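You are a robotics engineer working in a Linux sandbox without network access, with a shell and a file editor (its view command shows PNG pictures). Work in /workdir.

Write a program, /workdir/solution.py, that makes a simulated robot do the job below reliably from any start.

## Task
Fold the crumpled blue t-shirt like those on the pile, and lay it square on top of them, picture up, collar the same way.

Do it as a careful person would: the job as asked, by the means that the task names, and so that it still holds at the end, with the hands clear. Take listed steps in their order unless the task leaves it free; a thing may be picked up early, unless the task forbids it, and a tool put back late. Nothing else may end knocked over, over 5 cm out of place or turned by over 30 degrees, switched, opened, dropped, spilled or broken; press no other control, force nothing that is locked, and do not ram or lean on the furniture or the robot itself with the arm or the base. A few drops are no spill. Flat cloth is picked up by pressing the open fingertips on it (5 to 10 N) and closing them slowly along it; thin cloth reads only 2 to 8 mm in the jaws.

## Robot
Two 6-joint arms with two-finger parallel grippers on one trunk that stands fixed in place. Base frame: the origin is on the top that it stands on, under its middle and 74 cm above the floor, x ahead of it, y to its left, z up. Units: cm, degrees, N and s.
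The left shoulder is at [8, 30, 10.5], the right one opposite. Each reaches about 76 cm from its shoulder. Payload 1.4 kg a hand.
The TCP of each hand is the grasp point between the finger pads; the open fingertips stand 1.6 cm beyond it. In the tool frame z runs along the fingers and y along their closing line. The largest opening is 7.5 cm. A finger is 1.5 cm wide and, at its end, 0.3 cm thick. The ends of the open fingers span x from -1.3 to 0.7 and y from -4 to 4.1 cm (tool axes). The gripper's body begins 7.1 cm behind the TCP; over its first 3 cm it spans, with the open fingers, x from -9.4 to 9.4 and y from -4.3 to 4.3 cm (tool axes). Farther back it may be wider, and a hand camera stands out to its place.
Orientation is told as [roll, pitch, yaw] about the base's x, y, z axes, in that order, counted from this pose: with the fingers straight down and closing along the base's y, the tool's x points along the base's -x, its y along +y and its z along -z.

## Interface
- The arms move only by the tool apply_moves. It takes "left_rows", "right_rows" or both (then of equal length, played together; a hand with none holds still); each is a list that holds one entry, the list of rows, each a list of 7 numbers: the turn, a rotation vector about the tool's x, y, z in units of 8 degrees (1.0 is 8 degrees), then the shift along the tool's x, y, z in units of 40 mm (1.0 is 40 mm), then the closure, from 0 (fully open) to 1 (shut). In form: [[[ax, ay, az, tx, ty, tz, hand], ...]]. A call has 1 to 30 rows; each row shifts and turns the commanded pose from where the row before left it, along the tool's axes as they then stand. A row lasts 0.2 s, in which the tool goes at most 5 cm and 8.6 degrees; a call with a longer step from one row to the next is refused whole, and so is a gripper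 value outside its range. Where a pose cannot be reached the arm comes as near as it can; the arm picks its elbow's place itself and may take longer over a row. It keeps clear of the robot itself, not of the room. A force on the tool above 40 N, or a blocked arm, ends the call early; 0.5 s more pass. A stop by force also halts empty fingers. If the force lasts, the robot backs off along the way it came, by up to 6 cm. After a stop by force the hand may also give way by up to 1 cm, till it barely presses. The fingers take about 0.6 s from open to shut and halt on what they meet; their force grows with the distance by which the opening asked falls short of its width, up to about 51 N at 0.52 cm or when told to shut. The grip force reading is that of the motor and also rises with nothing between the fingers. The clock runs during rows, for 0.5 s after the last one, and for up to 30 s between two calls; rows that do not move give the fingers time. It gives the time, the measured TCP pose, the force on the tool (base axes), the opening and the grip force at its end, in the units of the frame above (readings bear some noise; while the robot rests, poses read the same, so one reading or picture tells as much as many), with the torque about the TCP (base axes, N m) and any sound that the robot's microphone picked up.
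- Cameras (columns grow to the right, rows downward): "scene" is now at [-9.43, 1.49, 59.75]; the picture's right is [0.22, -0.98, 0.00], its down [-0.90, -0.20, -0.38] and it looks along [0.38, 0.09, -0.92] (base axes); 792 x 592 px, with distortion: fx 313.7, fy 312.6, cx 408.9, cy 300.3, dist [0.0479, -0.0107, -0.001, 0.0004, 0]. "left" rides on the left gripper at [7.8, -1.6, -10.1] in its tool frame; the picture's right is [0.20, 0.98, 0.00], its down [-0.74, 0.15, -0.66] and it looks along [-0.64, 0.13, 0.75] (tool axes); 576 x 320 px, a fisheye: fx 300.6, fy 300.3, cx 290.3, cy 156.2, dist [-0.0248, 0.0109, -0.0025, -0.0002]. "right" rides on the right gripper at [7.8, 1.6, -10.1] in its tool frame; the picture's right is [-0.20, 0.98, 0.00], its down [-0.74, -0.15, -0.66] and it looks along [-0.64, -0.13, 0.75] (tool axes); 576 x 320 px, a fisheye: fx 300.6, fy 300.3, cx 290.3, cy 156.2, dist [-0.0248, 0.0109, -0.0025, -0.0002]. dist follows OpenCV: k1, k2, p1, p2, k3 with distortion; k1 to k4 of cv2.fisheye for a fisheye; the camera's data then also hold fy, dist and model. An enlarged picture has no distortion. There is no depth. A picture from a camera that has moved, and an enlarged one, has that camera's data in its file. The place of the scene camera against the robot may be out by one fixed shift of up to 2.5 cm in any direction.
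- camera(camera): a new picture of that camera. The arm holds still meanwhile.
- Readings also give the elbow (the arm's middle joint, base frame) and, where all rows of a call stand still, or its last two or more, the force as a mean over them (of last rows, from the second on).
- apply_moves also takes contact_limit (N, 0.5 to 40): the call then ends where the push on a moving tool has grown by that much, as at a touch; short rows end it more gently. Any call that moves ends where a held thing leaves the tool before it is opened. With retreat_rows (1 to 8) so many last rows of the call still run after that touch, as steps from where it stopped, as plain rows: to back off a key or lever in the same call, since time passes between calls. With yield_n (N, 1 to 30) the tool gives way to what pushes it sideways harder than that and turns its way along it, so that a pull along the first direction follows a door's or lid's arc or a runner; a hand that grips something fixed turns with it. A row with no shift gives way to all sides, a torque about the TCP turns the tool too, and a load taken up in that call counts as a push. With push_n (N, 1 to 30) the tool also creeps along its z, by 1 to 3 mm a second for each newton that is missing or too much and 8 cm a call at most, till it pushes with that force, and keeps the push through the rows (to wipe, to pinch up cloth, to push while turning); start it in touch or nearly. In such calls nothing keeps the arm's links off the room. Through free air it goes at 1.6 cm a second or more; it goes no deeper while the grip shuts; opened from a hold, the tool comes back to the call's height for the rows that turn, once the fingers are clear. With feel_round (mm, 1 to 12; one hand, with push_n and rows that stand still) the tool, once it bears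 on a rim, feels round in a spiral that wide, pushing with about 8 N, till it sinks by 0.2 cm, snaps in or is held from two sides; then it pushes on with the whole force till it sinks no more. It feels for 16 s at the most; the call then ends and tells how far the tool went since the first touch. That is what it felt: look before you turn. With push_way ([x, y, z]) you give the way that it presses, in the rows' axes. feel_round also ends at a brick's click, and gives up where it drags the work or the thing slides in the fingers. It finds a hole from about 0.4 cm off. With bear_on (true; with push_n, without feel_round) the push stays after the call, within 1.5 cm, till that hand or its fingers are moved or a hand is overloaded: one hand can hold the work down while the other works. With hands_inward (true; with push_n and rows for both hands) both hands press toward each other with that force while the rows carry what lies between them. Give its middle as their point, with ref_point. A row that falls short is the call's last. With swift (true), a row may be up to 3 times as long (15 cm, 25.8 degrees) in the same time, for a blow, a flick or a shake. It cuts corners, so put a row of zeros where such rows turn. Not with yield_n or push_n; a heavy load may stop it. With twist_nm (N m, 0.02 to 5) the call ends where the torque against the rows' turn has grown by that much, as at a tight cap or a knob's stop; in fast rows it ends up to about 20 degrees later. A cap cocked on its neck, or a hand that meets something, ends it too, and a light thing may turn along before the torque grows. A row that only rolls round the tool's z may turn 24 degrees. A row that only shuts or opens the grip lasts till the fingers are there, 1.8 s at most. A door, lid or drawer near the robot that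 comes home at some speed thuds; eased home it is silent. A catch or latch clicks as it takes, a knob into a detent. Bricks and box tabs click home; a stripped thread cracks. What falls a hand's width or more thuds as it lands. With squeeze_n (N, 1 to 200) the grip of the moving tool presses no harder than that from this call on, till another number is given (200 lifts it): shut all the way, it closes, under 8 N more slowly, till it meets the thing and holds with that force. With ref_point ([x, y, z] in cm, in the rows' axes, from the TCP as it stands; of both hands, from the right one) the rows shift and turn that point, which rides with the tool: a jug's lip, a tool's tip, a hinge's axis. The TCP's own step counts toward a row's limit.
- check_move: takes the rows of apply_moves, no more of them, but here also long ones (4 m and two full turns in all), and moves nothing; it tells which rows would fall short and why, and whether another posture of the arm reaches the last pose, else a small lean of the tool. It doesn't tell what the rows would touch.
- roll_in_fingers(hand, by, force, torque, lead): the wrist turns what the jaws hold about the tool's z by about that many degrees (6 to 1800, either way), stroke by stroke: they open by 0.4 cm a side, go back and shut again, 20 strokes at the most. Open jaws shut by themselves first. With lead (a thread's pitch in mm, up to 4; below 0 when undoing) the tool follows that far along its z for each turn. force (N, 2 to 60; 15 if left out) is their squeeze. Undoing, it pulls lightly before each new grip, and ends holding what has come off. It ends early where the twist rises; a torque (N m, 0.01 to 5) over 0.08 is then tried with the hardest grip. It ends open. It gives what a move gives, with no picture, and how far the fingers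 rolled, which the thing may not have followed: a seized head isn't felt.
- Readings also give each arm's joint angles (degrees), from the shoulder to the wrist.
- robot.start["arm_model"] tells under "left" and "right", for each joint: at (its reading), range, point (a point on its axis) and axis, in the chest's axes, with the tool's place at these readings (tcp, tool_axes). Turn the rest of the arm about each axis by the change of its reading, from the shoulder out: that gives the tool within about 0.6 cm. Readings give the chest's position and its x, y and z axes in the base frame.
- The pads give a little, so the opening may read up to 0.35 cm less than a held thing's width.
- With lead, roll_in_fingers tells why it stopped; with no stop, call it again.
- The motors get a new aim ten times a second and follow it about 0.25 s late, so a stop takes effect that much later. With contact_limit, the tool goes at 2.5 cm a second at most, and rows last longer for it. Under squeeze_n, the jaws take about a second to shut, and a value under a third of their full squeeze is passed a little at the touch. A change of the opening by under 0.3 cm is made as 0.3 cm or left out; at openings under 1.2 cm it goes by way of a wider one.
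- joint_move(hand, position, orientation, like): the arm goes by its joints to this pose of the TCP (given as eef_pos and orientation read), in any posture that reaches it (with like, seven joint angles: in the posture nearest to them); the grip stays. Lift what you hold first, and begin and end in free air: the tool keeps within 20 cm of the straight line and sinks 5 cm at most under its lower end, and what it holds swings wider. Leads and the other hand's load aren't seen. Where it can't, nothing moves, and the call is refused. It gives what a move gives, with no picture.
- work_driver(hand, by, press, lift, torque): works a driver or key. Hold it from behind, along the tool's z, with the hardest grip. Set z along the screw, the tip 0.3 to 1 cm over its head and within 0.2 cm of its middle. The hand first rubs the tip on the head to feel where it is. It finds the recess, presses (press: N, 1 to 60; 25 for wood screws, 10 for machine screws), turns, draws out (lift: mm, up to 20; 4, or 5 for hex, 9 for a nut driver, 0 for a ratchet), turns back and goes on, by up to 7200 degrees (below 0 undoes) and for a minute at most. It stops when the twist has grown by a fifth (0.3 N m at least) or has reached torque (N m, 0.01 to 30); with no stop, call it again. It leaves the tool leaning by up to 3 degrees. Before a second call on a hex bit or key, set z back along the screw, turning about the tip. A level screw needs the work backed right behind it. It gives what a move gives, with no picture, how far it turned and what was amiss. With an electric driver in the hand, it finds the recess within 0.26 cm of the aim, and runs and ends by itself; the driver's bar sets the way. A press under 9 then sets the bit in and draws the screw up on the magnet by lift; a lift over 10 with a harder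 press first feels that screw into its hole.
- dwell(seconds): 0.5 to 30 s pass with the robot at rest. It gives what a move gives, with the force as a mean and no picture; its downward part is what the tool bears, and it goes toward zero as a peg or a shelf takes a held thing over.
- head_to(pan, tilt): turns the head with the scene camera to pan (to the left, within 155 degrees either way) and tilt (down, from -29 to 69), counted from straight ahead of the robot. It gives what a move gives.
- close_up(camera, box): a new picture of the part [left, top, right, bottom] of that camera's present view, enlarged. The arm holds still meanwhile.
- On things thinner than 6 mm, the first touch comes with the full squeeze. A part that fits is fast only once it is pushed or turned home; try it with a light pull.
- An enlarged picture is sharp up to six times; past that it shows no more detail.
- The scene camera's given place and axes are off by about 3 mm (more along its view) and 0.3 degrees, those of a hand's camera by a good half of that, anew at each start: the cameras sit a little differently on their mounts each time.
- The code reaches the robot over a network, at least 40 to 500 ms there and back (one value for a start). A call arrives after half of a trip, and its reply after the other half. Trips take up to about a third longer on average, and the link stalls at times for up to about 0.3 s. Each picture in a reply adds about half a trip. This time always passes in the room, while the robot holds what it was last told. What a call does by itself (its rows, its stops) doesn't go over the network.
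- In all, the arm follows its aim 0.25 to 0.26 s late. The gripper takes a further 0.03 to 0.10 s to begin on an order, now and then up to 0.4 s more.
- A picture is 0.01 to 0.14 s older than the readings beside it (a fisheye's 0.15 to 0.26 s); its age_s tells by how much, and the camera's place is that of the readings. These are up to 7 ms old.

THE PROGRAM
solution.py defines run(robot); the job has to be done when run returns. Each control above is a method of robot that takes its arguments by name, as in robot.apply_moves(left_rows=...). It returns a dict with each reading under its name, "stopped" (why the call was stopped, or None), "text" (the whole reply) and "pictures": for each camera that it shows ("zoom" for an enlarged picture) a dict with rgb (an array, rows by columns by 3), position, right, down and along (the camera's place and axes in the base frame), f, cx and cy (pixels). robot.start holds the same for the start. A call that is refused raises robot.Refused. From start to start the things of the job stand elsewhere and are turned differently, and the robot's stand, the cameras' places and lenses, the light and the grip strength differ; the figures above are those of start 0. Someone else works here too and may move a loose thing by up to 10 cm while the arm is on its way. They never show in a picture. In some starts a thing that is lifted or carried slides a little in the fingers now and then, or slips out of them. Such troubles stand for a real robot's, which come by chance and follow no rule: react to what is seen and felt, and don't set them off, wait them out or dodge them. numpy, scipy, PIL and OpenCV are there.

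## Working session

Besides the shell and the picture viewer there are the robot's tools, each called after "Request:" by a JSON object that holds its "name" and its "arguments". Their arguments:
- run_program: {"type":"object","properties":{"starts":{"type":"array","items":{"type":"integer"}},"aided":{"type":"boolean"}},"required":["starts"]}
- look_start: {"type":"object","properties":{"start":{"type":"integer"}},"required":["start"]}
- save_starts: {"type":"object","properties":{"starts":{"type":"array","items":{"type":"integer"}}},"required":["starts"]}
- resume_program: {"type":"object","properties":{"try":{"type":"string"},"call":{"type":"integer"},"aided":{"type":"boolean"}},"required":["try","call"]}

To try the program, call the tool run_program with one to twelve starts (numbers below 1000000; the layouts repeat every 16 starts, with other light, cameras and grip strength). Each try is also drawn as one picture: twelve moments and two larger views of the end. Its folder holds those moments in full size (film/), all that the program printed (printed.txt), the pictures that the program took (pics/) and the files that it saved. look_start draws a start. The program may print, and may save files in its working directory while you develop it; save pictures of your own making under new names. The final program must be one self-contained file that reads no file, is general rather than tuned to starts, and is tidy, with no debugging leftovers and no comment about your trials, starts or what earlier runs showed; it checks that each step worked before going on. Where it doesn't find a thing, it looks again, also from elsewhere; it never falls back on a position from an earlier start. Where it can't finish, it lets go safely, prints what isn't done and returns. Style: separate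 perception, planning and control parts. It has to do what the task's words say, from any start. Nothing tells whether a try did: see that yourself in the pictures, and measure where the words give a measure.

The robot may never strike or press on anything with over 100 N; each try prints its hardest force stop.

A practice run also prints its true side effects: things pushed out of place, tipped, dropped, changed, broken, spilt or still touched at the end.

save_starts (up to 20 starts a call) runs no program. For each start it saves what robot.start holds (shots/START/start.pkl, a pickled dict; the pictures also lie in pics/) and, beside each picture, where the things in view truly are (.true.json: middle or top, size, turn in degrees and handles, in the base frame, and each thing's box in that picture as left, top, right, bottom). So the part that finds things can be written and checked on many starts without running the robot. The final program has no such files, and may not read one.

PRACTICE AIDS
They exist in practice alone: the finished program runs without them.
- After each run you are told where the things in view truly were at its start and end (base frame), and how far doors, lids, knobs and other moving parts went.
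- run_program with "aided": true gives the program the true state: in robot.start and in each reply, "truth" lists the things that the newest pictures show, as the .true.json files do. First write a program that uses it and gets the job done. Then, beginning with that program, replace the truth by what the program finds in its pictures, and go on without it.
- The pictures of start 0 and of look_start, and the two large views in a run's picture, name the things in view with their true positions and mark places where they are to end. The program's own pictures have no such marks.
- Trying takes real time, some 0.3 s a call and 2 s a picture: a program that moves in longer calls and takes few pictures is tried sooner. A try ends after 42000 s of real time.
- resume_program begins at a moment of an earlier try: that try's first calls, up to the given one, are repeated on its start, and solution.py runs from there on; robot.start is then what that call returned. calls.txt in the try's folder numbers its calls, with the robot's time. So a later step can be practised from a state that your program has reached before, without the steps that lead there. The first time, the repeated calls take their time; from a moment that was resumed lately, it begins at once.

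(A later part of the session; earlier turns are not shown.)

```bash
cd /workdir; cat src/d_motion.py
```

```text
# ======================================================================
# Planning: arm motion
# ======================================================================

CLEARANCES = 1.4, 2.4, 3.6
SLACK = 14.0, 20.0, 20.0
TIP = 1.6


def tool_axes(attitude):
    """Tool axes for (yaw, lean, tilt): the fingers lean toward the heading yaw, and tilt to its left."""
    (c, cl, ct), (s, sl, st) = (f(np.radians(np.moveaxis(attitude, -1, 0))) for f in (np.cos, np.sin))
    ahead, y, up = np.stack([c, s, 0 * c], -1), np.stack([-s * ct, c * ct, st], -1), np.stack([s * st, -c * st, ct], -1)
    cl, sl = cl[..., None], sl[..., None]
    return np.stack([-ahead * cl - up * sl, y, ahead * sl - up * cl], -1)


def shortfall(values, least):
    return np.maximum(0, least - values) ** 2


class ArmModel:
    """Closed-form kinematics of one arm, and balls that cover its links."""

    HAND = np.array([[0.3, 4.3, 1.6, 0.6], [0.3, -4.3, 1.6, 0.6], [-0.6, 6.5, -6.5, 1.1], [-0.6, -6.5, -6.5, 1.1],
                     [-8.7, 5.2, -6.2, 1.4], [-8.7, -5.2, -6.2, 1.4], [-4.2, 7.8, -11.7, 1.0], [-4.2, -7.8, -11.7, 1.0],
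                     [-4.4, 0.0, -9.0, 3.8], [-5.0, 0.0, -18.5, 5.6], [8.5, 2.2, -11.5, 1.7], [3.8, 0.7, -13.0, 1.2]])
    RADII = np.r_[HAND[:, 3], 4.3, 3.5, 4.0, 5.0, 6.0]
    ELBOW = 15
    MAST = (([-0.4, 0.0, 0.0], [-1.6, 0.0, 3.2], 6.0), ([1.6, 0.0, 7.0], [-19.0, 0.0, 56.5], 1.8))

    def __init__(self, start, side):
        model = start["arm_model"][side]
        chest = np.array(start["chest position"])
        point = np.array(model["point"]) + chest
        tcp, axes = np.array(model["tcp"]) + chest, np.array(model["tool_axes"]).T
        self.base = point[0, :2]
        self.shoulder = np.array([norm(point[1, :2] - self.base), point[1, 2]])
        self.upper, self.fore = norm(point[3] - point[1]), norm(point[4] - point[3])
        wrist = point[6] + axes[:, 2] * ((point[5] - point[6]) @ axes[:, 2])
        self.wrist, self.neck = axes.T @ (wrist - tcp), norm(wrist - point[4])
        fore = point[4] - point[3]
        at = model["at"]
        self.crank = np.degrees(np.arctan2(fore[2], norm(fore[:2]))) + at[1] + at[3]
        self.limits = np.array(model["range"])[[1, 3, 4, 5, 6]]
        self.hand = np.vstack([self.HAND[:, :3] * [1, -np.sign(self.base[1]), 1], self.wrist])

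    def solve(self, pose):
        """Returns the margins to the joints' limits (degrees) and the balls' centres."""
        p, axes = pose[..., :3], tool_axes(pose[..., 3:6])
        hand = p[..., None, :] + np.einsum("...ij,kj->...ki", axes, self.hand - [0, 0, TIP])
        flat = hand[..., -1, :2] - self.base
        r = norm(flat) + 1e-9
        out = np.concatenate([flat / r[..., None], 0 * r[..., None]], -1)
        up = np.array([0.0, 0.0, 1.0])
        across = np.cross(up, out)
        z = axes[..., 2]
        pitch = np.arctan2((z * out).sum(-1), -z[..., 2])
        sway = np.degrees(np.arcsin(np.clip((z * across).sum(-1), -1, 1)))
        axis5 = out * np.cos(pitch)[..., None] + up * np.sin(pitch)[..., None]
        roll = np.degrees(np.arctan2((axes[..., 1] * axis5).sum(-1), -(axes[..., 0] * axis5).sum(-1)))
        dr = r - self.neck * np.sin(pitch) - self.shoulder[0]
        dz = hand[..., -1, 2] + self.neck * np.cos(pitch) - self.shoulder[1]
        d = np.hypot(dr, dz)
        rise = np.arctan2(dz, dr) + np.arccos(
            np.clip((d * d + self.upper ** 2 - self.fore ** 2) / (2 * d * self.upper), -1, 1))
        er, ez = self.upper * np.cos(rise), self.upper * np.sin(rise)
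        q2 = 90 - np.degrees(rise)
        q3 = self.crank - q2 - np.degrees(np.arctan2(dz - ez, dr - er))
        q = np.stack([q2, q3, 180 - np.degrees(pitch) - q2 - q3, 90 + sway, roll], -1)
        reach = np.stack([8 * (self.upper + self.fore - d), 2 * (r - 4), 62 - np.abs(sway)], -1)
        margins = np.concatenate([q - self.limits[:, 0], self.limits[:, 1] - q, reach], -1)

        def place(a, b):
            return np.r_[self.base, 0] + out * (a + self.shoulder[0])[..., None] + up * (b + self.shoulder[1])[..., None]

        joint4, elbow = place(dr, dz), place(er, ez)
        links = [joint4, (2 * joint4 + elbow) / 3, (joint4 + 2 * elbow) / 3, elbow, place(er / 2, ez / 2)]
        return margins, np.concatenate([hand[..., :-1, :], np.stack(links, -2)], -2)

    def trouble(self, margins, balls, room, clearance):
        """Zero for a pose that is well within reach and clear of the mast, the room and the arm itself."""
        hand, radii = balls[..., :len(self.HAND), :], self.HAND[:, 3]
        foot, up = np.r_[self.base, 0.0], np.array([0.0, 0.0, 1.0])
        gaps = [segment_distance(balls, np.array(a), np.array(b)) - r - self.RADII for a, b, r in self.MAST]
        gaps += [segment_distance(hand, f, f + 8 * up) - 4.2 - radii for f in (foot, foot * [1, -1, 1])]
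        gaps += [segment_distance(hand, foot + self.shoulder[1] * up, balls[..., self.ELBOW, None, :]) - 6.0 - radii,
                 hand[..., 2:, 2] - room.floor(hand[..., 2:, :2]) - radii[2:] + 0.7,
                 room.wall_distance(balls[..., :2]) - self.RADII]
        return shortfall(margins / 3, 1.5).sum(-1) + shortfall(np.concatenate(gaps, -1), clearance).sum(-1)


class MotionPlanner:
    """Turns way points into rows. A pose is the fingertips' x, y, z, and yaw, lean, tilt and grip; the attitude gives way."""

    SPACING = np.array([3.0, 3.0, 3.0, 12.0, 12.0, 12.0, 1.0])

    def __init__(self, start, room):
        self.models, self.room = {side: ArmModel(start, side) for side in SIDES}, room

    def azimuth(self, side, xy):
        return float(heading(np.asarray(xy[:2]) - self.models[side].base))

    def trouble(self, poses, clearance=CLEARANCES[0]):
        """The trouble of poses of one hand or of both, given by side."""
        solved = {side: self.models[side].solve(pose) for side, pose in poses.items()}
        total = sum(self.models[side].trouble(*solved[side], self.room, clearance) for side in poses)
        if len(poses) == 2:
            left, right = (solved[side][1] for side in SIDES)
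            square = (left ** 2).sum(-1)[..., :, None] + (right ** 2).sum(-1)[..., None, :] - 2 * left @ right.swapaxes(-1, -2)
            gaps = np.sqrt(np.maximum(square, 0)) - ArmModel.RADII[:, None] - ArmModel.RADII
            total = total + shortfall(gaps, clearance + 1.2).sum((-1, -2))
        return total

    def knots(self, poses, ways):
        """Both hands' wished poses at close steps, as an array of step, side and pose."""
        count = len(next(iter(ways.values())))
        table = [[poses[side] for side in SIDES]]
        for k in range(count):
            table.append([[old if side not in ways or ways[side][k][i] is None else ways[side][k][i] for i, old in enumerate(pose)]
                          for side, pose in zip(SIDES, table[-1])])
        table = np.array(table, float)
        counts = np.ceil(norm(np.diff(table, axis=0) / self.SPACING).max(1) + 1e-6).astype(int)
        return np.concatenate([table[:1]] + [np.linspace(a, b, n + 1)[1:] for a, b, n in zip(table, table[1:], counts)])

    def relax(self, wished, moving, clearance, slack=SLACK):
        """Bends the attitudes of the moving hands as little as will avoid trouble. Returns the poses and their cost."""
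        low = wished[1:, moving, 2] - self.room.floor(wished[1:, moving, :2]) < 2.9
        weight = np.ones(low.shape + (3,)) / np.square(slack)
        weight[..., 2] *= 1 + 60 * low
        weight[-1] *= 6
        probes = np.vstack([np.zeros(3 * len(moving)), 0.05 * np.eye(3 * len(moving))]).reshape(-1, 1, len(moving), 3)

        def cost(flat):
            bend = flat.reshape(weight.shape)
            poses = np.repeat(wished[None, 1:], len(probes), 0)
            poses[:, :, moving, 3:6] += bend + probes
            trouble = 60 * self.trouble({side: poses[:, :, k] for k, side in enumerate(SIDES)}, clearance)
            jerk = np.diff(bend, axis=0, prepend=0)
            slope = (trouble[1:] - trouble[0]).T.reshape(bend.shape) / 0.05 + 2 * weight * bend - 0.04 * np.diff(jerk, axis=0, append=0)
            return trouble[0].sum() + (weight * bend ** 2).sum() + 0.02 * (jerk ** 2).sum(), slope.ravel()

        outward = np.radians(heading(wished[1:, moving, :2] - [self.models[SIDES[k]].base for k in moving]) - wished[1:, moving, 3])
        guesses = [0 * weight, np.stack([0 * outward, 45 * np.cos(outward), 45 * np.sin(outward)], -1) - wished[1:, moving, 3:6] * [0, 1, 1]]
        best = None
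        for guess in guesses:
            if best is None or best.fun > 8 * len(wished):
                result = optimize.minimize(cost, guess.ravel(), jac=True, method="L-BFGS-B", options={"maxiter": 120, "ftol": 1e-5})
                best = result if best is None or result.fun < best.fun else best
        poses = wished.copy()
        poses[1:, moving, 3:6] += best.x.reshape(weight.shape)
        return poses, best.fun

    def settle(self, poses, goals, clearance):
        """The poses nearest to these goals that are free of trouble."""
        wished = self.knots(poses, {side: [point] for side, point in goals.items()})[-1]
        settled = self.relax(np.array([wished] * 4), [k for k, side in enumerate(SIDES) if side in goals], clearance)[0][-1]
        return {side: settled[k] for k, side in enumerate(SIDES) if side in goals}

    def plan(self, poses, ways, speed, clearance, slack=SLACK):
        """One pose per row for each hand that has way points (in which None keeps a value)."""
        moving = [k for k, side in enumerate(SIDES) if side in ways]
        path, _ = self.relax(self.knots(poses, ways), moving, clearance, slack)
        axes = tool_axes(path[..., 3:6])
        turns = np.degrees(np.arccos(np.clip(((axes[1:] * axes[:-1]).sum((-1, -2)) - 1) / 2, -1, 1)))
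        steps = np.abs(np.diff(path, axis=0))
        clock = np.r_[0, np.cumsum(np.max([norm(steps[..., :3]) / (0.2 * speed), turns / 7.8, steps[..., 6] / 0.3], (0, 2)) + 1e-6)]
        count = int(np.ceil(clock[-1]))
        pace = np.r_[0.3, 0.7, np.ones(count - 2), 0.7, 0.3] if count > 2 else np.ones(count)
        times = np.cumsum(pace) / pace.sum() * clock[-1]
        return {SIDES[k]: np.stack([np.interp(times, clock, column) for column in path[:, k].T], 1) for k in moving}
```

```bash
cd /workdir; cat src/d_steps.py
```

```text
# ======================================================================
# Planning: where to take the cloth and how to lay it
# ======================================================================

class CreasePlanner:
    """Chooses grasps and the way points of each laying. It moves nothing."""

    TUCK_ATTITUDES = {True: {"left": (-197, 0, 8), "right": (-10, 0, -20)}, False: {"left": (-180, 0, -10), "right": (15, 0, 10)}}

    def __init__(self, motion):
        self.motion, self.room, self.failed = motion, motion.room, []

    def crowding(self, points, margin, gap):
        """How badly cloth at these places would hang over the table's edge or lie on the pile."""
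        return (shortfall(self.room.table.margin(points), margin) + shortfall(self.room.pile.distance(points), gap)).sum(-1)

    def grasp(self, side, xy, yaw, turn=180.0):
        """The cost and the grasp at xy that is easiest with this yaw, or with it turned by multiples of turn."""
        azimuth = self.motion.azimuth(side, xy)
        yaws = azimuth + wrap(yaw + turn * np.arange(round(360 / turn)) - azimuth)
        poses = np.array([[*xy, self.room.floor(xy), a, lean, 0, 1] for a in yaws for lean in (0, -20, 20, 40)])
        costs = self.motion.trouble({side: poses}) + ((poses[:, 3] - azimuth) / 120) ** 2 + np.abs(poses[:, 4]) / 200
        return costs.min() + shortfall(self.room.table.margin(xy), 2.5), (xy, poses[costs.argmin(), 3:6])

    def best_grasp(self, side, sight, merit, depth=2.6):
        """The grasp behind the point of the outline that has the most merit, is in reach and has not just failed."""
        merit = np.where(sight.free, merit, -np.inf)
        for _ in range(40):
            index = merit.argmax()
            xy = sight.inside(index, depth)
            cost, grasp = self.grasp(side, xy, heading(xy - sight.outline.points[index]))
            if cost < 1.5 and np.isfinite(merit[index]) and all(norm(xy - place) > 2 for place in self.failed):
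                return grasp
            merit[norm(sight.outline.points - sight.outline.points[index]) < 1.5] = -np.inf
        raise Setback(f"no edge of the shirt is in reach of the {side} hand")

    def loose_end(self, sight, laid_out):
        """A hand and its grasp on the end of a sleeve, if possible. The red side belongs in the right hand."""
        offsets = sight.outline.points - sight.centre
        if laid_out:
            side = "right" if sight.print.stripes else "left"
            return side, self.best_grasp(side, sight, offsets @ unit(150))
        stitched = ndimage.uniform_filter1d(np.minimum(sight.outline.stitch, 0.06), 44, mode="wrap")
        return "right", self.best_grasp("right", sight, stitched + 0.0008 * norm(offsets))

    def tail(self, side, sight, held):
        """The grasp on the end that is farthest from the held place; where the print shows, on the collar's side."""
        offsets = sight.outline.points - held
        merit = norm(offsets)
        if len(sight.print.stripes) > 2:
            merit = merit + 0.6 * offsets @ unit(sight.print.up) * (merit > merit.max() - 8)
        return self.best_grasp(side, sight, merit)

    def apex(self, sight, ends):
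        """After a laying by two ends: one of them, and the corner of the lower edge that is farthest from it."""
        points, line = sight.outline.points, ends["left"] - ends["right"]
        depth = (points - ends["right"]) @ unit(heading(line) - 90)
        lower = np.minimum(depth - 0.7 * depth[sight.free].max(), 0)
        merits = {side: norm(points - ends[side]) + 0.5 * depth + 4 * lower + sight.outline.bend(2.0) / 30 for side in SIDES}
        keeper = max(SIDES, key=lambda side: merits[side][sight.free].max())
        offsets, outward = points - ends[keeper], (ends[keeper] - ends[OTHER[keeper]]) / norm(line)
        return {keeper: self.best_grasp(keeper, sight, offsets @ outward - 0.5 * norm(offsets)),
                OTHER[keeper]: self.best_grasp(OTHER[keeper], sight, merits[keeper])}

    def hem_grasps(self, hem):
        """Both hands' grasps on the hem's corners; None where they are out of reach."""
        along = (hem[1] - hem[0]) / norm(hem[1] - hem[0])
        inward = turn2(90) @ along
        right, left = sorted([hem[0] + 2.5 * along + 2.3 * inward, hem[1] - 2.5 * along + 2.3 * inward], key=lambda xy: xy[1])
        normal = heading(left - right) - 90
        options = {"right": self.grasp("right", right, normal + 25, 360), "left": self.grasp("left", left, normal - 25, 360)}
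        return None if max(cost for cost, _ in options.values()) > 1.5 else {side: option[1] for side, option in options.items()}

    @staticmethod
    def pair(stations, span, attitudes):
        """Way points for two hands so far apart, from stations (middle, z, heading from the right hand to the left)."""
        return {side: [goal(middle + sign * span / 2 * unit(line), z, np.add(attitudes[side], [line, 0, 0])) for middle, z, line in stations]
                for side, sign in (("left", 1), ("right", -1))}

    def trail(self, side, xy):
        """One hand lets the shirt hang, and then draws it out across the table."""
        sign = 1 if side == "right" else -1
        marks = np.array([[9, 19 * sign], [0, -21 * sign]])
        lane = min((np.array(shift, float) for shift in itertools.product(range(19, 26), range(0, 5))),
                   key=lambda shift: self.crowding(shift + marks, 4, 1) + ((shift - [24, 0]) ** 2) @ [0.05, 0.1])
        way = [goal(lane + [dx, sign * y], z, (sign * 60, 30, 0))
               for dx, y, z in ((0, 8, 38.5), (0, 18.5, 51.5), (0, 18.5, 43.5), (-1, -15.5, 6.5), (-1, -19.5, 2.1))]
        return {side: [goal(xy, 13.5)] + way[:2]}, {side: way[2:]}

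    def lane(self):
        """Where along y the hem of a hanging shirt has the most room in front of the robot."""
        return min(np.arange(-6.0, 8.0, 0.5), key=lambda y: self.crowding(np.array([[30.5, y - 16], [30.5, y + 16]]), 6, 4) + y * y / 20)

    def hang(self, places):
        """Both hands lift the shirt clear of the table."""
        span, middle = norm(places["left"] - places["right"]), (places["left"] + places["right"]) / 2
        line = 90 + wrap(heading(places["left"] - places["right"]) - 90)
        return self.pair([(middle, 12.5, line), (np.array([37.5, self.lane()]), 41, 90)], span, {"left": (-115, 20, 0), "right": (-65, 20, 0)})

    def show_tail(self, span):
        """Lays the lower part of a hanging shirt flat, and gathers the rest behind it."""
        y, attitudes = self.lane(), {"left": (-115, 10, 0), "right": (-65, 10, 0)}
        return [self.pair([(np.array([x, y]), z, 90)], min(span, most), attitudes)
                for x, z, most in ((37.5, 38, 50), (14.3, 14.5, 38), (12.8, 8, 33), (14, 2.5, 31))]

    def spread(self, places):
        """Lets the shirt hang by its hem, turns it, and lays it flat with the collar to the left."""
        span, middle = norm(places["left"] - places["right"]), (places["left"] + places["right"]) / 2
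        line = 90 + wrap(heading(places["left"] - places["right"]) - 90)
        marks = np.array([[6.8, 2], [6.8, 41], [16, 41]])
        corner = min((np.array(xy, float) for xy in itertools.product(range(13, 19), range(-25, -15))),
                     key=lambda xy: self.crowding(xy + marks, 5, 1) + ((xy - [16, -19]) ** 2).sum() / 10)
        end, attitudes = corner + [HALF_WIDTH, 1.0], {"left": (-115, 0, 0), "right": (-65, 0, 0)}
        hang = self.pair([(middle, 16.5, line), (np.array([32, 4]), 47, 70), (end + [0, 42], 47, 0)], span, attitudes)
        lay = self.pair([(end + [0, 42], 43, 0), (end + [0, 3], 4.6, 0), (end, 1.8, 0)], span, attitudes)
        return hang, lay

    def fold_grasps(self, line, first):
        """The grasps on the two ends of a fold line: the right hand at the hem, the left one at the shoulder."""
        up = heading(line[1] - line[0])
        options = {side: self.grasp(side, xy, up + self.TUCK_ATTITUDES[first][side][0], 360) for side, xy in zip(("right", "left"), line)}
        return None if max(cost for cost, _ in options.values()) > 3.5 else {side: option[1] for side, option in options.items()}

    def strip_place(self, span, width):
        """Where the first fold of a strip has the most room: its middle and its heading."""
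        bases = np.array([model.base for model in self.motion.models.values()])

        def cost(place):
            hem, up = np.array(place[:2]), place[2]
            marks = hem + np.array([[width, 0], [width, 40], [width - 3, 42], [0, 2], [0, 39]]) @ turn2(up - 90).T
            cramped = shortfall(norm(marks[3:, None] - bases), 14).sum() + shortfall(marks[3:, 0], 12).sum()
            return self.crowding(marks[:3], 0.3, 1) + cramped + (hem[0] - 16) ** 2 / 12 + (up - 90) ** 2 / 60

        *hem, up = min(itertools.product(np.arange(10, 20, 0.5), np.arange(-24, -10, 0.5), (84, 87, 90, 93)), key=cost)
        return hem + (HEM_INSET + span / 2) * unit(up), up

    def tuck(self, places, width, first):
        """Lifts a fold line in over the shirt till its side hangs, and lays it outward so that the side ends up underneath."""
        span, middle = norm(places["left"] - places["right"]), (places["left"] + places["right"]) / 2
        line = heading(places["left"] - places["right"])
        edge, up = self.strip_place(span, width) if first else (middle, line)
        inward, attitudes = unit(up + (-90 if first else 90)), self.TUCK_ATTITUDES[first]
        stations = [(edge + s * inward, z, up) for s, z in (P["tuck1"] if first else P["tuck2"])]
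        halfway = 0.6 * middle + 0.4 * stations[0][0], 0.6 * stations[0][1], line
        return self.pair([halfway, stations[0]], span, attitudes), self.pair(stations[1:], span + P["tstretch"], attitudes)

    @staticmethod
    def waist_grasps(strip):
        """Both hands' grasps on the line along which a strip is folded in half."""
        across = (strip.width / 2 - P["inset"]) * unit(strip.up - 90)
        return {"right": (strip.waist - across, (strip.up - 90, P["rlean"], 0)), "left": (strip.waist + across, (strip.up - 90, P["llean"], 0))}

    def halve(self, places):
        """Lifts a strip by its waist and rolls it over its hem, which stays on the table, till the lower half lies underneath."""
        span, middle = norm(places["left"] - places["right"]), (places["left"] + places["right"]) / 2
        line = heading(places["left"] - places["right"])
        ways = [self.pair([(middle + s * unit(line + 90), z, line)], span + P["stretch"], {"left": (0, P["llean"], tilt), "right": (0, P["rlean"], tilt)})
                for s, z, tilt in P["roll"]]
        return {side: [way[side][0] for way in ways] for side in SIDES}

    @staticmethod
    def clamp_attitude(side, up, slant):
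        """A hand at one side of a packet, closing across it, with the fingers slanted toward its middle."""
        return (up - 180, 15, -slant) if side == "left" else (up, 0, -slant)

    def clamps(self, packet):
        """Where the hands meet the packet's sides, near its open end."""
        axes = turn2(packet.up - 90)
        return {side: (packet.centre + axes @ [sign * packet.size[0] / 2, P["along"]], self.clamp_attitude(side, packet.up, P["slant"][side]))
                for side, sign in (("left", 1), ("right", -1))}

    def stack(self, places, packet):
        """Lifts a packet by its open end, and lays it on the pile from the fold on."""
        pile = self.room.pile
        up = packet.up + wrap(pile.up - packet.up)
        held = {side: (xy - packet.centre) @ turn2(packet.up - 90) * [P["widen"], 1] for side, xy in places.items()}

        def station(centre, up, z, slants):
            return {side: goal(centre + turn2(up - 90) @ held[side], z, self.clamp_attitude(side, up, slant)) for side, slant in zip(SIDES, slants)}

        stations = [station(packet.centre + s * unit(packet.up), packet.up, z, slants) for s, z, slants in P["lift"]]
        stations += [station(pile.centre + s * unit(up), up, pile.height + z, slants) for s, z, slants in P["lay"]]
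        count = len(P["lift"])
        return [{side: [stop[side] for stop in part] for side in SIDES} for part in (stations[:count], stations[count:count + 1], stations[count + 1:])]
```

```bash
cd /workdir; cat src/e_control.py
```

```text
# ======================================================================
# Control: arms and camera
# ======================================================================

OPENING = 7.5


def goal(xy=(None, None), z=None, attitude=(None, None, None), width=None):
    return xy[0], xy[1], z, *attitude, None if width is None else 1 - width / OPENING


class Setback(Exception):
    """A step did not work as planned."""


class Hands:
    """Moves the arms along planned paths and keeps track of their commanded poses."""

    def __init__(self, robot, planner):
        self.robot, self.planner, self.reading, self.pose = robot, planner, robot.start, {}
        self.astray = True
        for side in SIDES:
            self.adopt_reading(side, 1 - self.width(side) / OPENING)

    def position(self, side):
        return self.reading[side + "_eef_pos"] + self.rotation(side).apply([0, 0, -TIP])

    def lag(self, side):
        return self.pose[side][:3] - self.position(side)

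    def rotation(self, side):
        return Rotation.from_euler("xyz", self.reading[side + "_orientation"], degrees=True)

    def width(self, side):
        return self.reading[side + "_gripper_width"]

    def holds(self, side):
        return 0.08 < self.width(side) < 2.5 and self.pose[side][6] > 0.95

    def confirm(self, sides=SIDES):
        for side in sides:
            if not self.holds(side):
                raise Setback(f"the {side} hand holds nothing")

    def adopt_reading(self, side, grip):
        yaw, tilt, lean = self.rotation(side).as_euler("ZXY", degrees=True)
        azimuth = self.planner.azimuth(side, self.position(side))
        self.pose[side] = np.r_[self.position(side), azimuth + wrap(yaw - azimuth), -lean, tilt, np.clip(grip, 0, 1)]

    def rows(self, side, path):
        """The rows that lead from the commanded pose through these poses."""
        poses = np.vstack([self.pose[side], path])
        axes = tool_axes(poses[:, 3:6])
        back = axes[:-1].swapaxes(1, 2)
        turns = Rotation.from_matrix(back @ axes[1:]).as_rotvec(degrees=True) / 8
        shifts = np.einsum("kij,kj->ki", back, np.diff(poses[:, :3] - TIP * axes[:, :, 2], axis=0)) / 4
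        return [np.column_stack([turns, shifts, np.clip(poses[1:, 6], 0, 1)]).tolist()]

    def play(self, paths):
        """Runs one pose per row, and goes on after a row that fell only a little short."""
        done, count = 0, len(next(iter(paths.values())))
        while done < count:
            part = {side: path[done:done + 30] for side, path in paths.items()}
            try:
                self.reading = self.robot.apply_moves(**{side + "_rows": self.rows(side, path) for side, path in part.items()})
            except self.robot.Refused as refusal:
                raise Setback(f"a move was refused: {refusal}")
            short = np.array(re.findall(r"row (\d+): [^;]*; short by ([\d.]+) cm and ([\d.]+) deg", self.reading["text"]), float).reshape(-1, 3)
            done += int(short[:, 0].min(initial=min(30, count - done)))
            self.pose.update({side: np.array(path[done - 1]) for side, path in paths.items()})
            trace(self)  # DEV
            self.astray = self.astray or len(short) > 0 or bool(self.reading["stopped"])
            if self.reading["stopped"] or (short[:, 1:] > [0.8, 5.0]).any():
                for side in paths:
                    self.adopt_reading(side, self.pose[side][6])
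                raise Setback(self.reading["stopped"] or "a pose was out of reach")

    def reachable(self, paths):
        count = len(next(iter(paths.values())))
        picks = np.linspace(0, count - 1, min(count, 30)).round().astype(int)
        reply = self.robot.check_move(**{side + "_rows": self.rows(side, path[picks]) for side, path in paths.items()})
        if "fall short" in reply["text"]: log("   CHECK", reply["text"])  # DEV
        return "fall short" not in reply["text"]

    def move(self, ways, speed=22.0, rest=0, slack=SLACK):
        """Plans a move through the way points, with more clearance where the robot would refuse it, and runs it."""
        for clearance in CLEARANCES:
            paths = self.planner.plan(self.pose, ways, speed, clearance, slack)
            audit(self, paths)  # DEV
            if self.reachable(paths):
                break
        self.play({side: np.vstack([path] + [path[-1:]] * rest) for side, path in paths.items()})

    def steadied(self, ways):
        """The way points, shifted against the present lag of the hands."""
        lags = {side: np.clip(self.lag(side), -2, 2) for side in ways}
        return {side: [(*(point[:3] + lags[side]), *point[3:]) for point in way] for side, way in ways.items()}

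    def pinch(self, grasps, width):
        """Presses the open fingertips on the cloth at side -> (xy, attitude) and closes them along it. Empty hands try harder."""
        for effort in range(3):
            self.press_and_close({side: goal(xy, self.planner.room.floor(xy) - 0.55 - 0.5 * effort - 0.013 * norm(xy - self.planner.models[side].base),
                                             attitude, min(width + 0.8 * effort, 7.2)) for side, (xy, attitude) in grasps.items()}, 3.4 if effort else 9.5)
            grasps = {side: grasp for side, grasp in grasps.items() if not self.holds(side)}
            if not grasps:
                return
        raise Setback("the fingers caught no cloth")

    def press_and_close(self, goals, height):
        for clearance in CLEARANCES:
            pressed = self.planner.settle(self.pose, goals, clearance)
            self.move({side: [pose + [0, 0, rise, 0, 0, 0, 0] for rise in (height, 3.4)] for side, pose in pressed.items()})
            turning = int(max(norm(pose[3:6] - self.pose[side][3:6]) for side, pose in pressed.items()) / 6)
            paths = {side: np.tile(pose, (10, 1)) for side, pose in pressed.items()}
            for side, path in paths.items():
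                path[:, :2] += 0.6 * np.clip(self.lag(side)[:2], -0.8, 0.8)
                path[:, 2] += 1.6, 0.7, 0.2, 0.1, 0, -0.1, 0, -0.1, 0, 0.1
                path[3:9, 6], path[9, 6] = np.linspace(path[0, 6], 1, 6), 1
                paths[side] = np.vstack([np.linspace(self.pose[side], path[0], turning + 2)[1:-1], path])
            if self.reachable(paths):
                break
        self.play(paths)

    @staticmethod
    def on_lower_tip(tip, attitude, width):
        """The pose at which the lower fingertip of a slanted hand is at this place."""
        closing = tool_axes(np.asarray(attitude, float))[:, 1]
        return np.r_[tip + closing * np.sign(closing[2]) * width / 2, attitude, 1 - width / OPENING]

    def clamp(self, edges):
        """Slides the lower finger of each hand along the table and under an edge, side -> (xy, attitude), and closes on it."""
        inward = raised(edges["left"][0] - edges["right"][0], 0.0)
        inward = {"left": -inward / norm(inward), "right": inward / norm(inward)}
        tips = {side: raised(xy, -0.45 - 0.013 * norm(xy - self.planner.models[side].base)) for side, (xy, _) in edges.items()}

        def pose(side, ahead, rise, width):
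            return self.on_lower_tip(tips[side] + ahead * inward[side] + [0, 0, rise], edges[side][1], width)

        self.move({side: [pose(side, -1.8, rise, P["clamp"][side][0][2]) for rise in (9.5, 3.0)] for side in SIDES})
        paths = {side: np.array([pose(side, *step) for step in P["clamp"][side]]) for side in SIDES}
        self.play({side: np.vstack([np.linspace(self.pose[side], path[0], 4)[1:-1], path]) for side, path in paths.items()})

    def unclamp(self):
        """Opens the slanted hands and draws them out sideways."""
        outward = self.pose["left"][:3] - self.pose["right"][:3]
        paths = {}
        for side, sign in (("left", 1), ("right", -1)):
            tip, away = self.pose[side][:3], sign * outward / norm(outward)
            paths[side] = np.array([self.on_lower_tip(tip + s * away + [0, 0, rise], self.pose[side][3:6], width) for s, rise, width in P["unclamp"][side]])
        self.play(paths)

    def stretch(self, most):
        """Moves the hands apart in steps till the cloth between them is taut, or they are so far apart."""
        while True:
            span = self.pose["left"][:3] - self.pose["right"][:3]
            step, before = min(3.0, most - norm(span)), norm(self.position("left") - self.position("right"))
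            if step < 1.5:
                return
            shift = np.r_[span / norm(span) * step / 4, np.zeros(4)]
            self.play({"left": self.pose["left"] + [shift, 2 * shift], "right": self.pose["right"] - [shift, 2 * shift]})
            after = norm(self.position("left") - self.position("right"))
            if norm(span) + step - after > 3.0 and after - before < 0.6 * step:
                self.play({"left": self.pose["left"] - [shift], "right": self.pose["right"] + [shift]})
                return

    def release(self, sides=SIDES, width=3.5):
        self.play({side: np.array([[*self.pose[side][:2], self.pose[side][2] + 0.15 * k, *self.pose[side][3:6], min(self.pose[side][6], 1 - opening / OPENING)]
                                   for k, opening in enumerate((width / 2, width, width))]) for side in sides})

    def park(self, sides=SIDES):
        """Takes the open hands up and out of the camera's view. After a cut-off move, their commanded poses are set anew."""
        self.move({side: [goal(z=max(self.pose[side][2], self.planner.room.floor(self.pose[side][:2]) + 9.5), width=4.0),
                          goal(self.planner.models[side].base * [1, 0.97] + [19.5, 0], 20.5, (0, 20, 0))] for side in sides})
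        if self.astray:
            for side in sides:
                axes = tool_axes(self.pose[side][3:6])
                self.reading = self.robot.joint_move(hand=side, position=(self.pose[side][:3] - TIP * axes[:, 2]).tolist(),
                                                     orientation=Rotation.from_matrix(axes * [-1, 1, -1]).as_euler("xyz", degrees=True).tolist())
                trace(self)  # DEV
            self.astray = len(sides) < len(SIDES)


class Eye:
    """Takes enlarged pictures with the head's camera and corrects the camera's place."""

    def __init__(self, robot):
        self.robot, self.shift, self.wide = robot, np.zeros(3), None

    def aim(self, pan, tilt):
        self.robot.head_to(pan=pan, tilt=tilt)
        self.wide = self.robot.camera(camera="scene")["pictures"]["scene"]

    def shoot(self, low, high):
        """A picture of the part of the table between these corners."""
        corners = raised(np.array(list(itertools.product(*zip(low, high)))), 0.0)
        pixels = project({key: np.asarray(value) for key, value in self.wide.items()}, corners - self.shift)
        limit = np.array(self.wide["rgb"].shape[1::-1]) - 1
        box = np.r_[np.clip(pixels.min(0) - 8, 0, limit - 40), np.clip(pixels.max(0) + 8, 40, limit)]
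        picture = self.robot.close_up(camera="scene", box=[int(v) for v in box])["pictures"]["zoom"]
        picture = {key: np.asarray(value) for key, value in picture.items()}
        return dict(picture, position=picture["position"] + self.shift)

    def calibrate(self):
        shift = camera_shift(self.shoot((-2, -30), (14, 30)))
        if shift is not None:
            self.shift = self.shift + shift
        return shift is not None
```

```bash
cd /workdir; cat src/g_job.py
```

```text
# ======================================================================
# Control: the job
# ======================================================================

class Job:
    """Looks at the shirt, does the step that its state calls for, and looks again."""

    AREA = (0, -42), (88, 52)
    STRIP_WIDTH = 17.4
    FULL_TRAIL = 39.0

    def __init__(self, robot):
        self.eye, self.room = Eye(robot), Room()
        motion = MotionPlanner(robot.start, self.room)
        self.hands, self.steps = Hands(robot, motion), CreasePlanner(motion)
        self.stage, self.ends, self.regrasps = "heap", None, 0

    def survey(self):
        """Finds the camera's true place, the table and the pile."""
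        self.hands.park()
        for pan, tilt in ((0, 58), (8, 64), (-8, 54)):
            self.eye.aim(pan, tilt)
            if self.eye.calibrate():
                picture = self.eye.shoot(*self.AREA)
                self.room.table = Table(picture)
                self.room.pile = find_pile(TopView(picture, self.room.table, *self.AREA, 5, 0.0))
                if self.room.pile:
                    return True
        return False

    def look(self):
        table = self.room.table
        wide = TopView(self.eye.shoot(*self.AREA), table, *self.AREA, 5, 0.0)
        self.room.pile = find_pile(wide) or self.room.pile
        patches = wide.patches(wide.cloth & ~self.room.pile.hides(wide.xy, 0.8), 60)
        if not patches:
            raise Setback("the shirt is not in view")
        low, high = wide.xy[patches[0]].min(0) - 3, wide.xy[patches[0]].max(0) + 3
        view = TopView(self.eye.shoot(low, high), table, low, high, 10, 0.4)
        patches = view.patches(view.cloth & ~self.room.pile.hides(view.xy, 0.8), 50)
        if not patches:
            raise Setback("the shirt is not in view")
        sight = Sight(view, patches[0], self.room)
        keep(self, sight)  # DEV
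        return sight

    def places(self):
        return {side: self.hands.pose[side][:2] for side in SIDES}

    def let_go(self, sides=SIDES):
        self.hands.release(sides)
        self.hands.park(sides)

    def take(self, grasps, width, thickest=2.5):
        try:
            self.hands.pinch(grasps, width)
            if max(self.hands.width(side) for side in grasps) > thickest:
                raise Setback("the fingers caught too many layers")
        except Setback:
            self.steps.failed += [xy for xy, _ in grasps.values()]
            raise
        self.steps.failed.clear()

    def draw_out(self, side, grasp):
        """Draws the shirt out by a loose end and takes the opposite end with the other hand; again, if it stays short."""
        mark(self, "loose", {side: grasp})  # DEV
        self.take({side: grasp}, 3.5, 2.5 if self.steps.failed or self.stage != "heap" else 0.62)
        self.stage, self.regrasps = "heap", 0
        for attempt in range(3):
            hang, lay = self.steps.trail(side, self.places()[side])
            self.hands.move(hang, rest=3)
            self.hands.confirm([side])
            self.hands.move(lay, speed=18)
            self.hands.confirm([side])
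            sight, held = self.look(), self.places()[side]
            grasp = self.steps.tail(OTHER[side], sight, held)
            mark(self, "tail", {OTHER[side]: grasp})  # DEV
            log("   trail", norm(sight.outline.points - held).max(), norm(grasp[0] - held))  # DEV
            self.take({OTHER[side]: grasp}, 3.2)
            if attempt == 2 or norm(sight.outline.points - held).max() > self.FULL_TRAIL:
                break
            self.let_go([side])
            side = OTHER[side]
        self.hang_out()

    def hang_out(self):
        """Lets the shirt hang between the hands and lays it so that its lower edge shows."""
        self.hands.move(self.steps.hang(self.places()), speed=20)
        self.hands.stretch(44.0)
        self.hands.confirm()
        ways = self.steps.show_tail(norm(self.places()["left"] - self.places()["right"]))
        self.hands.move({side: [way[side][0] for way in ways] for side in SIDES}, speed=16)
        ends = self.places()
        self.let_go()
        self.ends = ends

    def spread(self, grasps):
        self.take(grasps, 3.2)
        self.stage = "heap"
        hang, lay = self.steps.spread({side: xy for side, (xy, _) in grasps.items()})
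        self.hands.move(hang, speed=18, rest=3)
        self.hands.confirm()
        self.hands.move(lay, speed=15)
        self.stage = "laid out"
        self.let_go()

    def tuck(self, grasps, first):
        self.take(grasps, P["topen"])
        hang, lay = self.steps.tuck({side: xy for side, (xy, _) in grasps.items()}, self.STRIP_WIDTH, first)
        self.hands.move(hang, speed=14, rest=2)
        snap(self)  # DEV
        self.hands.confirm()
        self.hands.move(lay, speed=10)
        self.let_go()

    def halve(self, strip):
        grasps = self.steps.waist_grasps(strip)
        mark(self, "strip", grasps)  # DEV
        self.take(grasps, P["open"])
        way = self.steps.halve({side: xy for side, (xy, _) in grasps.items()})
        self.hands.move({side: way[side][:1] for side in SIDES}, speed=12, slack=P["slack"])
        snap(self)  # DEV
        self.hands.confirm()
        self.hands.move({side: way[side][1:2] for side in SIDES}, speed=P["vroll"], slack=P["slack"])  # DEV
        snap(self)  # DEV
        self.hands.move({side: way[side][1:] for side in SIDES}, speed=P["vroll"], slack=P["slack"])
        snap(self)  # DEV
        self.hands.release(width=P["release"])
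        away = -P["away"] * unit(strip.up)
        self.hands.move({side: [goal(xy + away, self.hands.pose[side][2] + 1)] for side, xy in self.places().items()}, speed=10)
        self.hands.park()

    def stack(self, packet):
        edges = self.steps.clamps(packet)
        mark(self, "packet", edges)  # DEV
        self.hands.clamp(edges)
        snap(self)  # DEV
        self.hands.confirm()
        lift, carry, lay = self.steps.stack(self.places(), packet)
        self.hands.move(lift, speed=12, rest=2)
        snap(self)  # DEV
        self.hands.confirm()
        self.hands.move(carry, speed=P["vcarry"], rest=3)
        snap(self)  # DEV
        self.hands.confirm()
        self.hands.move(self.hands.steadied(lay), speed=P["vlay"])
        snap(self)  # DEV
        self.hands.unclamp()
        self.hands.park()

    def look_at_pile(self):
        low, high = self.room.pile.centre - 22, self.room.pile.centre + 22
        self.eye.shoot(*self.AREA)  # DEV
        view = TopView(self.eye.shoot(low, high), self.room.table, low, high, 10, self.room.pile.height + FOLDED_HEIGHT)
        keep(self, None)  # DEV
        return view

    def advance(self):
        sight, ends, self.ends = self.look(), self.ends, None
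        figure = sight.print.whole and Figure(sight)
        strip = figure and figure.strip(self.STRIP_WIDTH)
        if strip:
            return self.halve(strip)
        packet = figure and figure.near is None and figure.packet(self.room.pile.size)
        if packet:
            self.stack(packet)
            mark(self, "done", {}, self.look_at_pile())  # DEV
            inspect(self)  # DEV
            return True
        line = figure and figure.fold_line()
        grasps = line and self.steps.fold_grasps(line, figure.near is None)
        if grasps:
            mark(self, "tuck", grasps)  # DEV
            return self.tuck(grasps, figure.near is None)
        hem = sight.hem()
        grasps = hem is not None and not self.steps.failed and self.steps.hem_grasps(hem)
        if grasps:
            mark(self, "hem", grasps)  # DEV
            return self.spread(grasps)
        if ends and self.regrasps < 2:
            self.regrasps += 1
            grasps = self.steps.apex(sight, ends)
            mark(self, "apex", grasps)  # DEV
            self.take(grasps, 3.2)
            return self.hang_out()
        return self.draw_out(*self.steps.loose_end(sight, self.stage == "laid out"))


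def run(robot):
    job = Job(robot)
    restore(job)  # DEV
    if not job.survey():
        print("Not done: the pile of folded shirts was not found.")
        return
    for _ in range(STEPS):
        try:
            if job.advance():
                return
        except Setback as setback:
            log("SETBACK", setback)  # DEV
            job.let_go()
        if enough(job): break  # DEV
    try: mark(job, "end", {}, job.look())  # DEV
    except Setback: pass  # DEV
```

```bash
cd /workdir; ls runs | tail -30; ls runs/037*/ runs/037*/pics; cat runs/037*/log.txt | cut -c1-260 | tail -80
```

```text
030_start0
030_start1
030_start10
030_start11
030_start12
030_start14
030_start2
030_start3
030_start4
030_start5
030_start8
030_start9
031_start4
032_start4
033_start4
034_start4
035_start0
035_start1
035_start11
035_start12
035_start15
035_start2
035_start3
035_start4
035_start5
035_start7
035_start8
035_start9
036_start5
037_start5
runs/037_start5/:
calls.txt
film
film.png
log.txt
look01.pkl
look02.pkl
look03.pkl
marks.txt
pics
printed.txt
solution.py
states.txt

runs/037_start5/pics:
116_scene.json
116_scene.png
117_zoom.json
117_zoom.png
118_zoom.json
118_zoom.png
119_zoom.json
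119_zoom.png
120_zoom.json
120_zoom.png
129_right.json
129_right.png
130_left.json
130_left.png
131_scene.json
131_scene.png
134_right.json
134_right.png
135_left.json
135_left.png
136_scene.json
136_scene.png
139_right.json
139_right.png
140_left.json
140_left.png
141_scene.json
141_scene.png
147_zoom.json
147_zoom.png
148_zoom.json
148_zoom.png
153_right.json
153_right.png
154_left.json
154_left.png
155_scene.json
155_scene.png
158_right.json
158_right.png
159_left.json
159_left.png
160_scene.json
160_scene.png
163_right.json
163_right.png
164_left.json
164_left.png
165_scene.json
165_scene.png
168_right.json
168_right.png
169_left.json
169_left.png
170_scene.json
170_scene.png
174_zoom.json
174_zoom.png
175_zoom.json
175_zoom.png
176_zoom.json
176_zoom.png
179_right.json
179_right.png
183_right.json
183_right.png
188_left.json
188_left.png
state restored 149.1
[park>move] t=149.9 w=5 | l [25.7 29.  20.5] e[ 0.2 -0.1  0. ] a[ 0 20  0] F1.8 w4.08 | r [ 25.6 -28.9  20.2] e[ 0.1  0.2 -0.3] a[ 0 20  0] F-0.4 w3.95 
      H[[24.3,-16.5,0.2],[30.1,-18.0,0.2]] S[[29.2,15.1,1.5],[29.1,14.5,0.1]] N[27.1,25.6,0.2] open 0.5 top 3.1
[run>survey] t=150.7 w=6 | l [25.7 29.1 20.5] e[ 0.2 -0.  -0. ] a[ 0 20  0] F0.6 w4.08 | r [ 25.6 -28.9  20.2] e[ 0.1  0.2 -0.3] a[ 0 20  0] F-1.2 w3.95 
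      H[[24.3,-16.5,0.2],[30.1,-18.0,0.2]] S[[29.2,15.1,1.5],[29.1,14.5,0.1]] N[27.1,25.6,0.2] open 0.5 top 3.1
[run>survey] t=151.5 w=6 | l [25.6 29.1 20.5] e[ 0.1 -0.  -0. ] a[ 0 20  0] F-1.1 w4.08 | r [ 25.6 -28.9  20.2] e[ 0.1  0.2 -0.3] a[ 0 20  0] F-1.0 w3.95 
      H[[24.3,-16.5,0.2],[30.1,-18.0,0.2]] S[[29.2,15.1,1.5],[29.1,14.5,0.1]] N[27.1,25.6,0.2] open 0.5 top 3.1
   strip [ -8.3   8.3 -27.2  16.6   1.2]
== 1 strip {'right': (array([19.8,  3.6]), array([-1.5, 42. ,  0. ])), 'left': (array([32. ,  3.3]), array([ -1.5, -10. ,   0. ]))} t 151.5
[press_and_close>move] t=157.2 w=16 | l [32.   3.3  3. ] e[ 0.  -0.1  0.6] a[ -1 -10   0] F0.6 w6.83 | r [19.9  3.8  3. ] e[0.2 0.1 0.6] a[-3 41  0] F1.4 w6.85 
      H[[24.3,-16.5,0.2],[30.1,-18.0,0.2]] S[[29.2,15.1,1.5],[29.1,14.5,0.1]] N[27.1,25.6,0.2] open 0.5 top 3.1
[pinch>press_and_close] t=159.9 w=45 | l [31.8  3.3  0.5] e[-0.1 -0.1  1.4] a[ -1 -10   0] F5.7 w0.57 | r [20.6  5.1  1.4] e[1.  1.6 2.3] a[-3 41  0] F7.2 w0.57 
      H[[23.2,-13.9,0.2],[31.1,-14.8,0.2]] S[[29.8,13.8,1.6],[29.6,13.3,0.1]] N[29.2,23.2,0.2] open 0.44 top 3.8
   CHECK right hand would fall short: row 11 (row 11: the arm would meet the other arm; short by 0.5 cm and 0.0 degrees; no clear posture reaches the last pose from here; it does with the tool turned by [16.0, -22.0, 13.0] degrees about the base axes)
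[halve>move] t=163.1 w=85 | l [32.5 12.4 16.3] e[-0.1  0.1 -0.5] a[  9  -3 -15] F-0.5 w0.57 | r [19.9 12.4 16.8] e[ 0.2 -0.2 -0. ] a[ 7 44  5] F0.0 w0.47 
      H[[24.2,3.5,0.2],[31.7,4.3,0.2]] S[[28.1,11.0,2.6],[26.7,9.3,0.4]] N[29.2,21.1,0.2] open 0.24 top 19.0
[halve>move] t=165.5 w=118 | l [32.   5.8 17.1] e[-0.4  0.5 -0.1] a[  3  -5 -20] F-2.0 w0.57 | r [19.5  6.3 16.9] e[ 0.   0.6 -0.3] a[-1 42  0] F2.2 w0.47 
      H[[24.0,3.4,0.2],[31.7,4.3,0.2]] S[[27.4,6.7,3.1],[25.6,5.7,1.3]] N[29.2,14.5,0.2] open 0.17 top 19.6
[halve>move] t=170.2 w=184 | l [ 31.6 -13.6   2.8] e[-0.3  0.1  0.3] a[ 9  0 -7] F0.1 w0.57 | r [ 19.  -12.8   2.7] e[0.1 0.6 0.2] a[-4 45  0] F-0.2 w0.47 
      H[[21.8,1.8,0.4],[31.2,2.6,0.7]] S[[27.6,-1.4,1.1],[24.0,-1.1,1.4]] N[26.5,5.5,0.2] open 0.27 top 4.9
[halve>release] t=172.8 w=219 | l [ 31.9 -13.8   3.3] e[ 0.  -0.1  0.5] a[ 9  0 -7] F-0.6 w2.98 | r [ 18.9 -13.1   2.8] e[-0.   0.2 -0. ] a[-4 45  0] F0.0 w3.0 
      H[[21.7,1.8,0.4],[31.2,2.6,0.7]] S[[27.6,-1.3,1.1],[24.0,-1.1,1.4]] N[26.5,5.5,0.2] open 0.28 top 4.9
[halve>move] t=174.6 w=236 | l [ 31.9 -17.3   3.8] e[ 0.1  0.3 -0. ] a[ 10   2 -14] F0.0 w2.98 | r [ 18.8 -16.8   3.9] e[-0.1  0.5  0.1] a[-4 45  0] F1.0 w3.0 
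      H[[21.8,1.8,0.4],[31.4,2.4,0.7]] S[[27.8,-1.6,1.3],[24.0,-1.2,1.4]] N[27.0,5.0,0.2] open 0.29 top 3.8
[park>move] t=178.6 w=249 | l [26.  29.1 20.6] e[0.5 0.  0.1] a[ 0 20  0] F0.5 w4.03 | r [ 25.5 -29.1  20.3] e[ 0.   0.  -0.2] a[ 0 20  0] F-1.1 w4.08 
      H[[21.8,1.8,0.4],[31.4,2.4,0.7]] S[[27.8,-1.6,1.2],[24.0,-1.2,1.4]] N[27.0,5.0,0.2] open 0.29 top 3.8
   packet [-9.8 -6.4] [ 9.2 17.3] 1.021106178334172 86.88410246211805
== 2 packet {'left': (array([35.2, -0.8]), array([-93.1,  15. , -22. ])), 'right': (array([16.7,  0.2]), array([ 86.9,   0. , -45. ]))} t 178.6
[clamp>move] t=183.1 w=257 | l [34.1 -0.6  3.8] e[0.1 0.2 0.6] a[-93  16 -21] F-0.7 w6.42 | r [16.6  0.3  4.4] e[-0.   0.2  0.5] a[ 85  -1 -43] F1.1 w4.97 
      H[[21.8,1.8,0.4],[31.4,2.4,0.7]] S[[27.8,-1.6,1.2],[24.0,-1.2,1.4]] N[27.0,5.0,0.2] open 0.29 top 3.8
[stack>clamp] t=186.7 w=302 | l [32.3 -1.   0.9] e[ 0.3 -0.3  1.6] a[-93  15 -22] F7.3 w0.7 | r [20.6  0.3  1.2] e[0.9 0.3 1.7] a[ 87   0 -45] F5.2 w0.82 
      H[[23.5,1.9,0.3],[31.5,2.2,0.3]] S[[28.6,-1.9,1.0],[25.6,-1.5,0.8]] N[28.0,5.4,0.2] open 0.24 top 4.0
[stack>move] t=190.9 w=379 | l [31.3 -8.6 22.1] e[-0.5  0.1  0.1] a[-91  30   5] F-1.5 w0.65 | r [19.2 -7.9 21.6] e[ 0.2  0.  -0.4] a[ 90   4 -45] F-0.8 w0.8 
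      H[[21.5,-6.0,20.5],[31.2,-6.2,19.2]] S[[26.6,-9.5,19.1],[23.8,-9.4,19.6]] N[26.2,-3.1,19.3] open 0.16 top 24.4
[stack>move] t=195.7 w=475 | l [55.9 23.3 22.7] e[-0.6 -1.  -0. ] a[-44  29  20] F-1.9 w0.65 | r [47.7 14.9 23.1] e[-0.1  0.1  0.4] a[137   0 -56] F-1.5 w0.8 
      H[[47.1,17.7,21.0],[54.4,24.5,20.0]] S[[53.4,18.7,19.7],[51.2,16.8,20.1]] N[48.4,23.1,20.0] open 0.16 top 25.1
[stack>move] t=199.3 w=542 | l [47.1 32.9  5.6] e[-0.3 -1.2 -0.1] a[-43  15 -10] F2.0 w0.62 | r [39.2 24.   7.5] e[0.8 0.4 2.2] a[137   0 -50] F1.0 w0.8 
      H[[39.3,26.2,5.3],[44.5,32.8,4.5]] S[[46.2,26.7,4.7],[43.6,24.8,5.1]] N[39.7,31.6,4.3] open 0.25 top 8.6
[stack>unclamp] t=201.5 w=572 | l [49.2 35.6  7. ] e[ 0.1 -0.4  0.3] a[-43  15 -10] F-1.5 w4.03 | r [36.1 20.8  6.8] e[ 0.2 -0.  -0.9] a[137   0 -50] F0.3 w4.0 
      H[[38.8,25.6,5.4],[44.4,32.7,4.6]] S[[45.5,26.5,5.0],[43.3,24.6,5.3]] N[38.7,30.7,4.3] open 0.27 top 8.3
[park>move] t=206.6 w=587 | l [25.9 29.1 20.5] e[ 0.4 -0.   0. ] a[ 0 20  0] F0.1 w4.03 | r [ 25.8 -29.1  20.7] e[ 0.3 -0.   0.2] a[ 0 20  0] F0.5 w4.0 
      H[[38.8,25.7,5.4],[44.4,32.7,4.6]] S[[45.5,26.5,5.0],[43.3,24.6,5.3]] N[38.7,30.7,4.3] open 0.27 top 8.3
== 3 done {} t 206.6
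RESULT corners [[-6.109710221633583, 11.121614983509742], [-11.203328165499595, -11.102359823934721], [6.2829493445697135, -12.67401463363193], [7.073330002686583, 8.170776044503329]] top 8.3 {'name': 'blue t-shirt', 'centre': [46.9, 22.6, 5.6], 'corners': [[3
[inspect>move] t=210.1 w=592 | l [25.9 29.  20.5] e[ 0.4 -0.   0. ] a[ 0 20  0] F1.1 w4.03 | r [36.4  7.8  9. ] e[-0.  -0.6  0. ] a[47 35  0] F-0.7 w7.4 
      H[[38.8,25.7,5.4],[44.4,32.7,4.6]] S[[45.5,26.5,5.0],[43.3,24.6,5.3]] N[38.7,30.7,4.3] open 0.27 top 8.3
[inspect>move] t=213.5 w=595 | l [25.9 29.  20.5] e[ 0.4 -0.1  0. ] a[ 0 20  0] F1.6 w4.03 | r [58.4  5.8 11.9] e[-0.   0.1 -0.1] a[101  35 -31] F1.7 w7.4 
      H[[38.8,25.7,5.4],[44.4,32.7,4.6]] S[[45.5,26.5,5.0],[43.3,24.6,5.3]] N[38.7,30.7,4.3] open 0.27 top 8.3
[park>move] t=218.3 w=598 | l [25.9 29.  20.5] e[ 0.4 -0.1 -0. ] a[ 0 20  0] F0.8 w4.03 | r [ 25.9 -29.2  20.6] e[ 0.4 -0.1  0.1] a[ 0 20  0] F0.0 w4.0 
      H[[38.8,25.7,5.4],[44.4,32.7,4.6]] S[[45.5,26.5,5.0],[43.3,24.6,5.3]] N[38.7,30.7,4.3] open 0.27 top 8.3
[inspect>move] t=220.4 w=599 | l [30.9 36.5 10.2] e[-0.1 -0.   0.2] a[-38  25   0] F0.9 w7.28 | r [ 25.9 -29.2  20.6] e[ 0.4 -0.1  0.1] a[ 0 20  0] F1.8 w4.0 
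      H[[38.8,25.7,5.4],[44.4,32.7,4.6]] S[[45.5,26.5,5.0],[43.3,24.6,5.3]] N[38.7,30.7,4.3] open 0.27 top 8.3
[park>move] t=223.1 w=601 | l [25.5 29.2 20.2] e[-0.   0.1 -0.3] a[ 0 20  0] F-1.4 w3.98 | r [ 25.8 -29.2  20.6] e[ 0.3 -0.1  0.1] a[ 0 20  0] F1.5 w4.0 
      H[[38.8,25.7,5.4],[44.4,32.7,4.6]] S[[45.5,26.5,5.0],[43.3,24.6,5.3]] N[38.7,30.7,4.3] open 0.27 top 8.3
```

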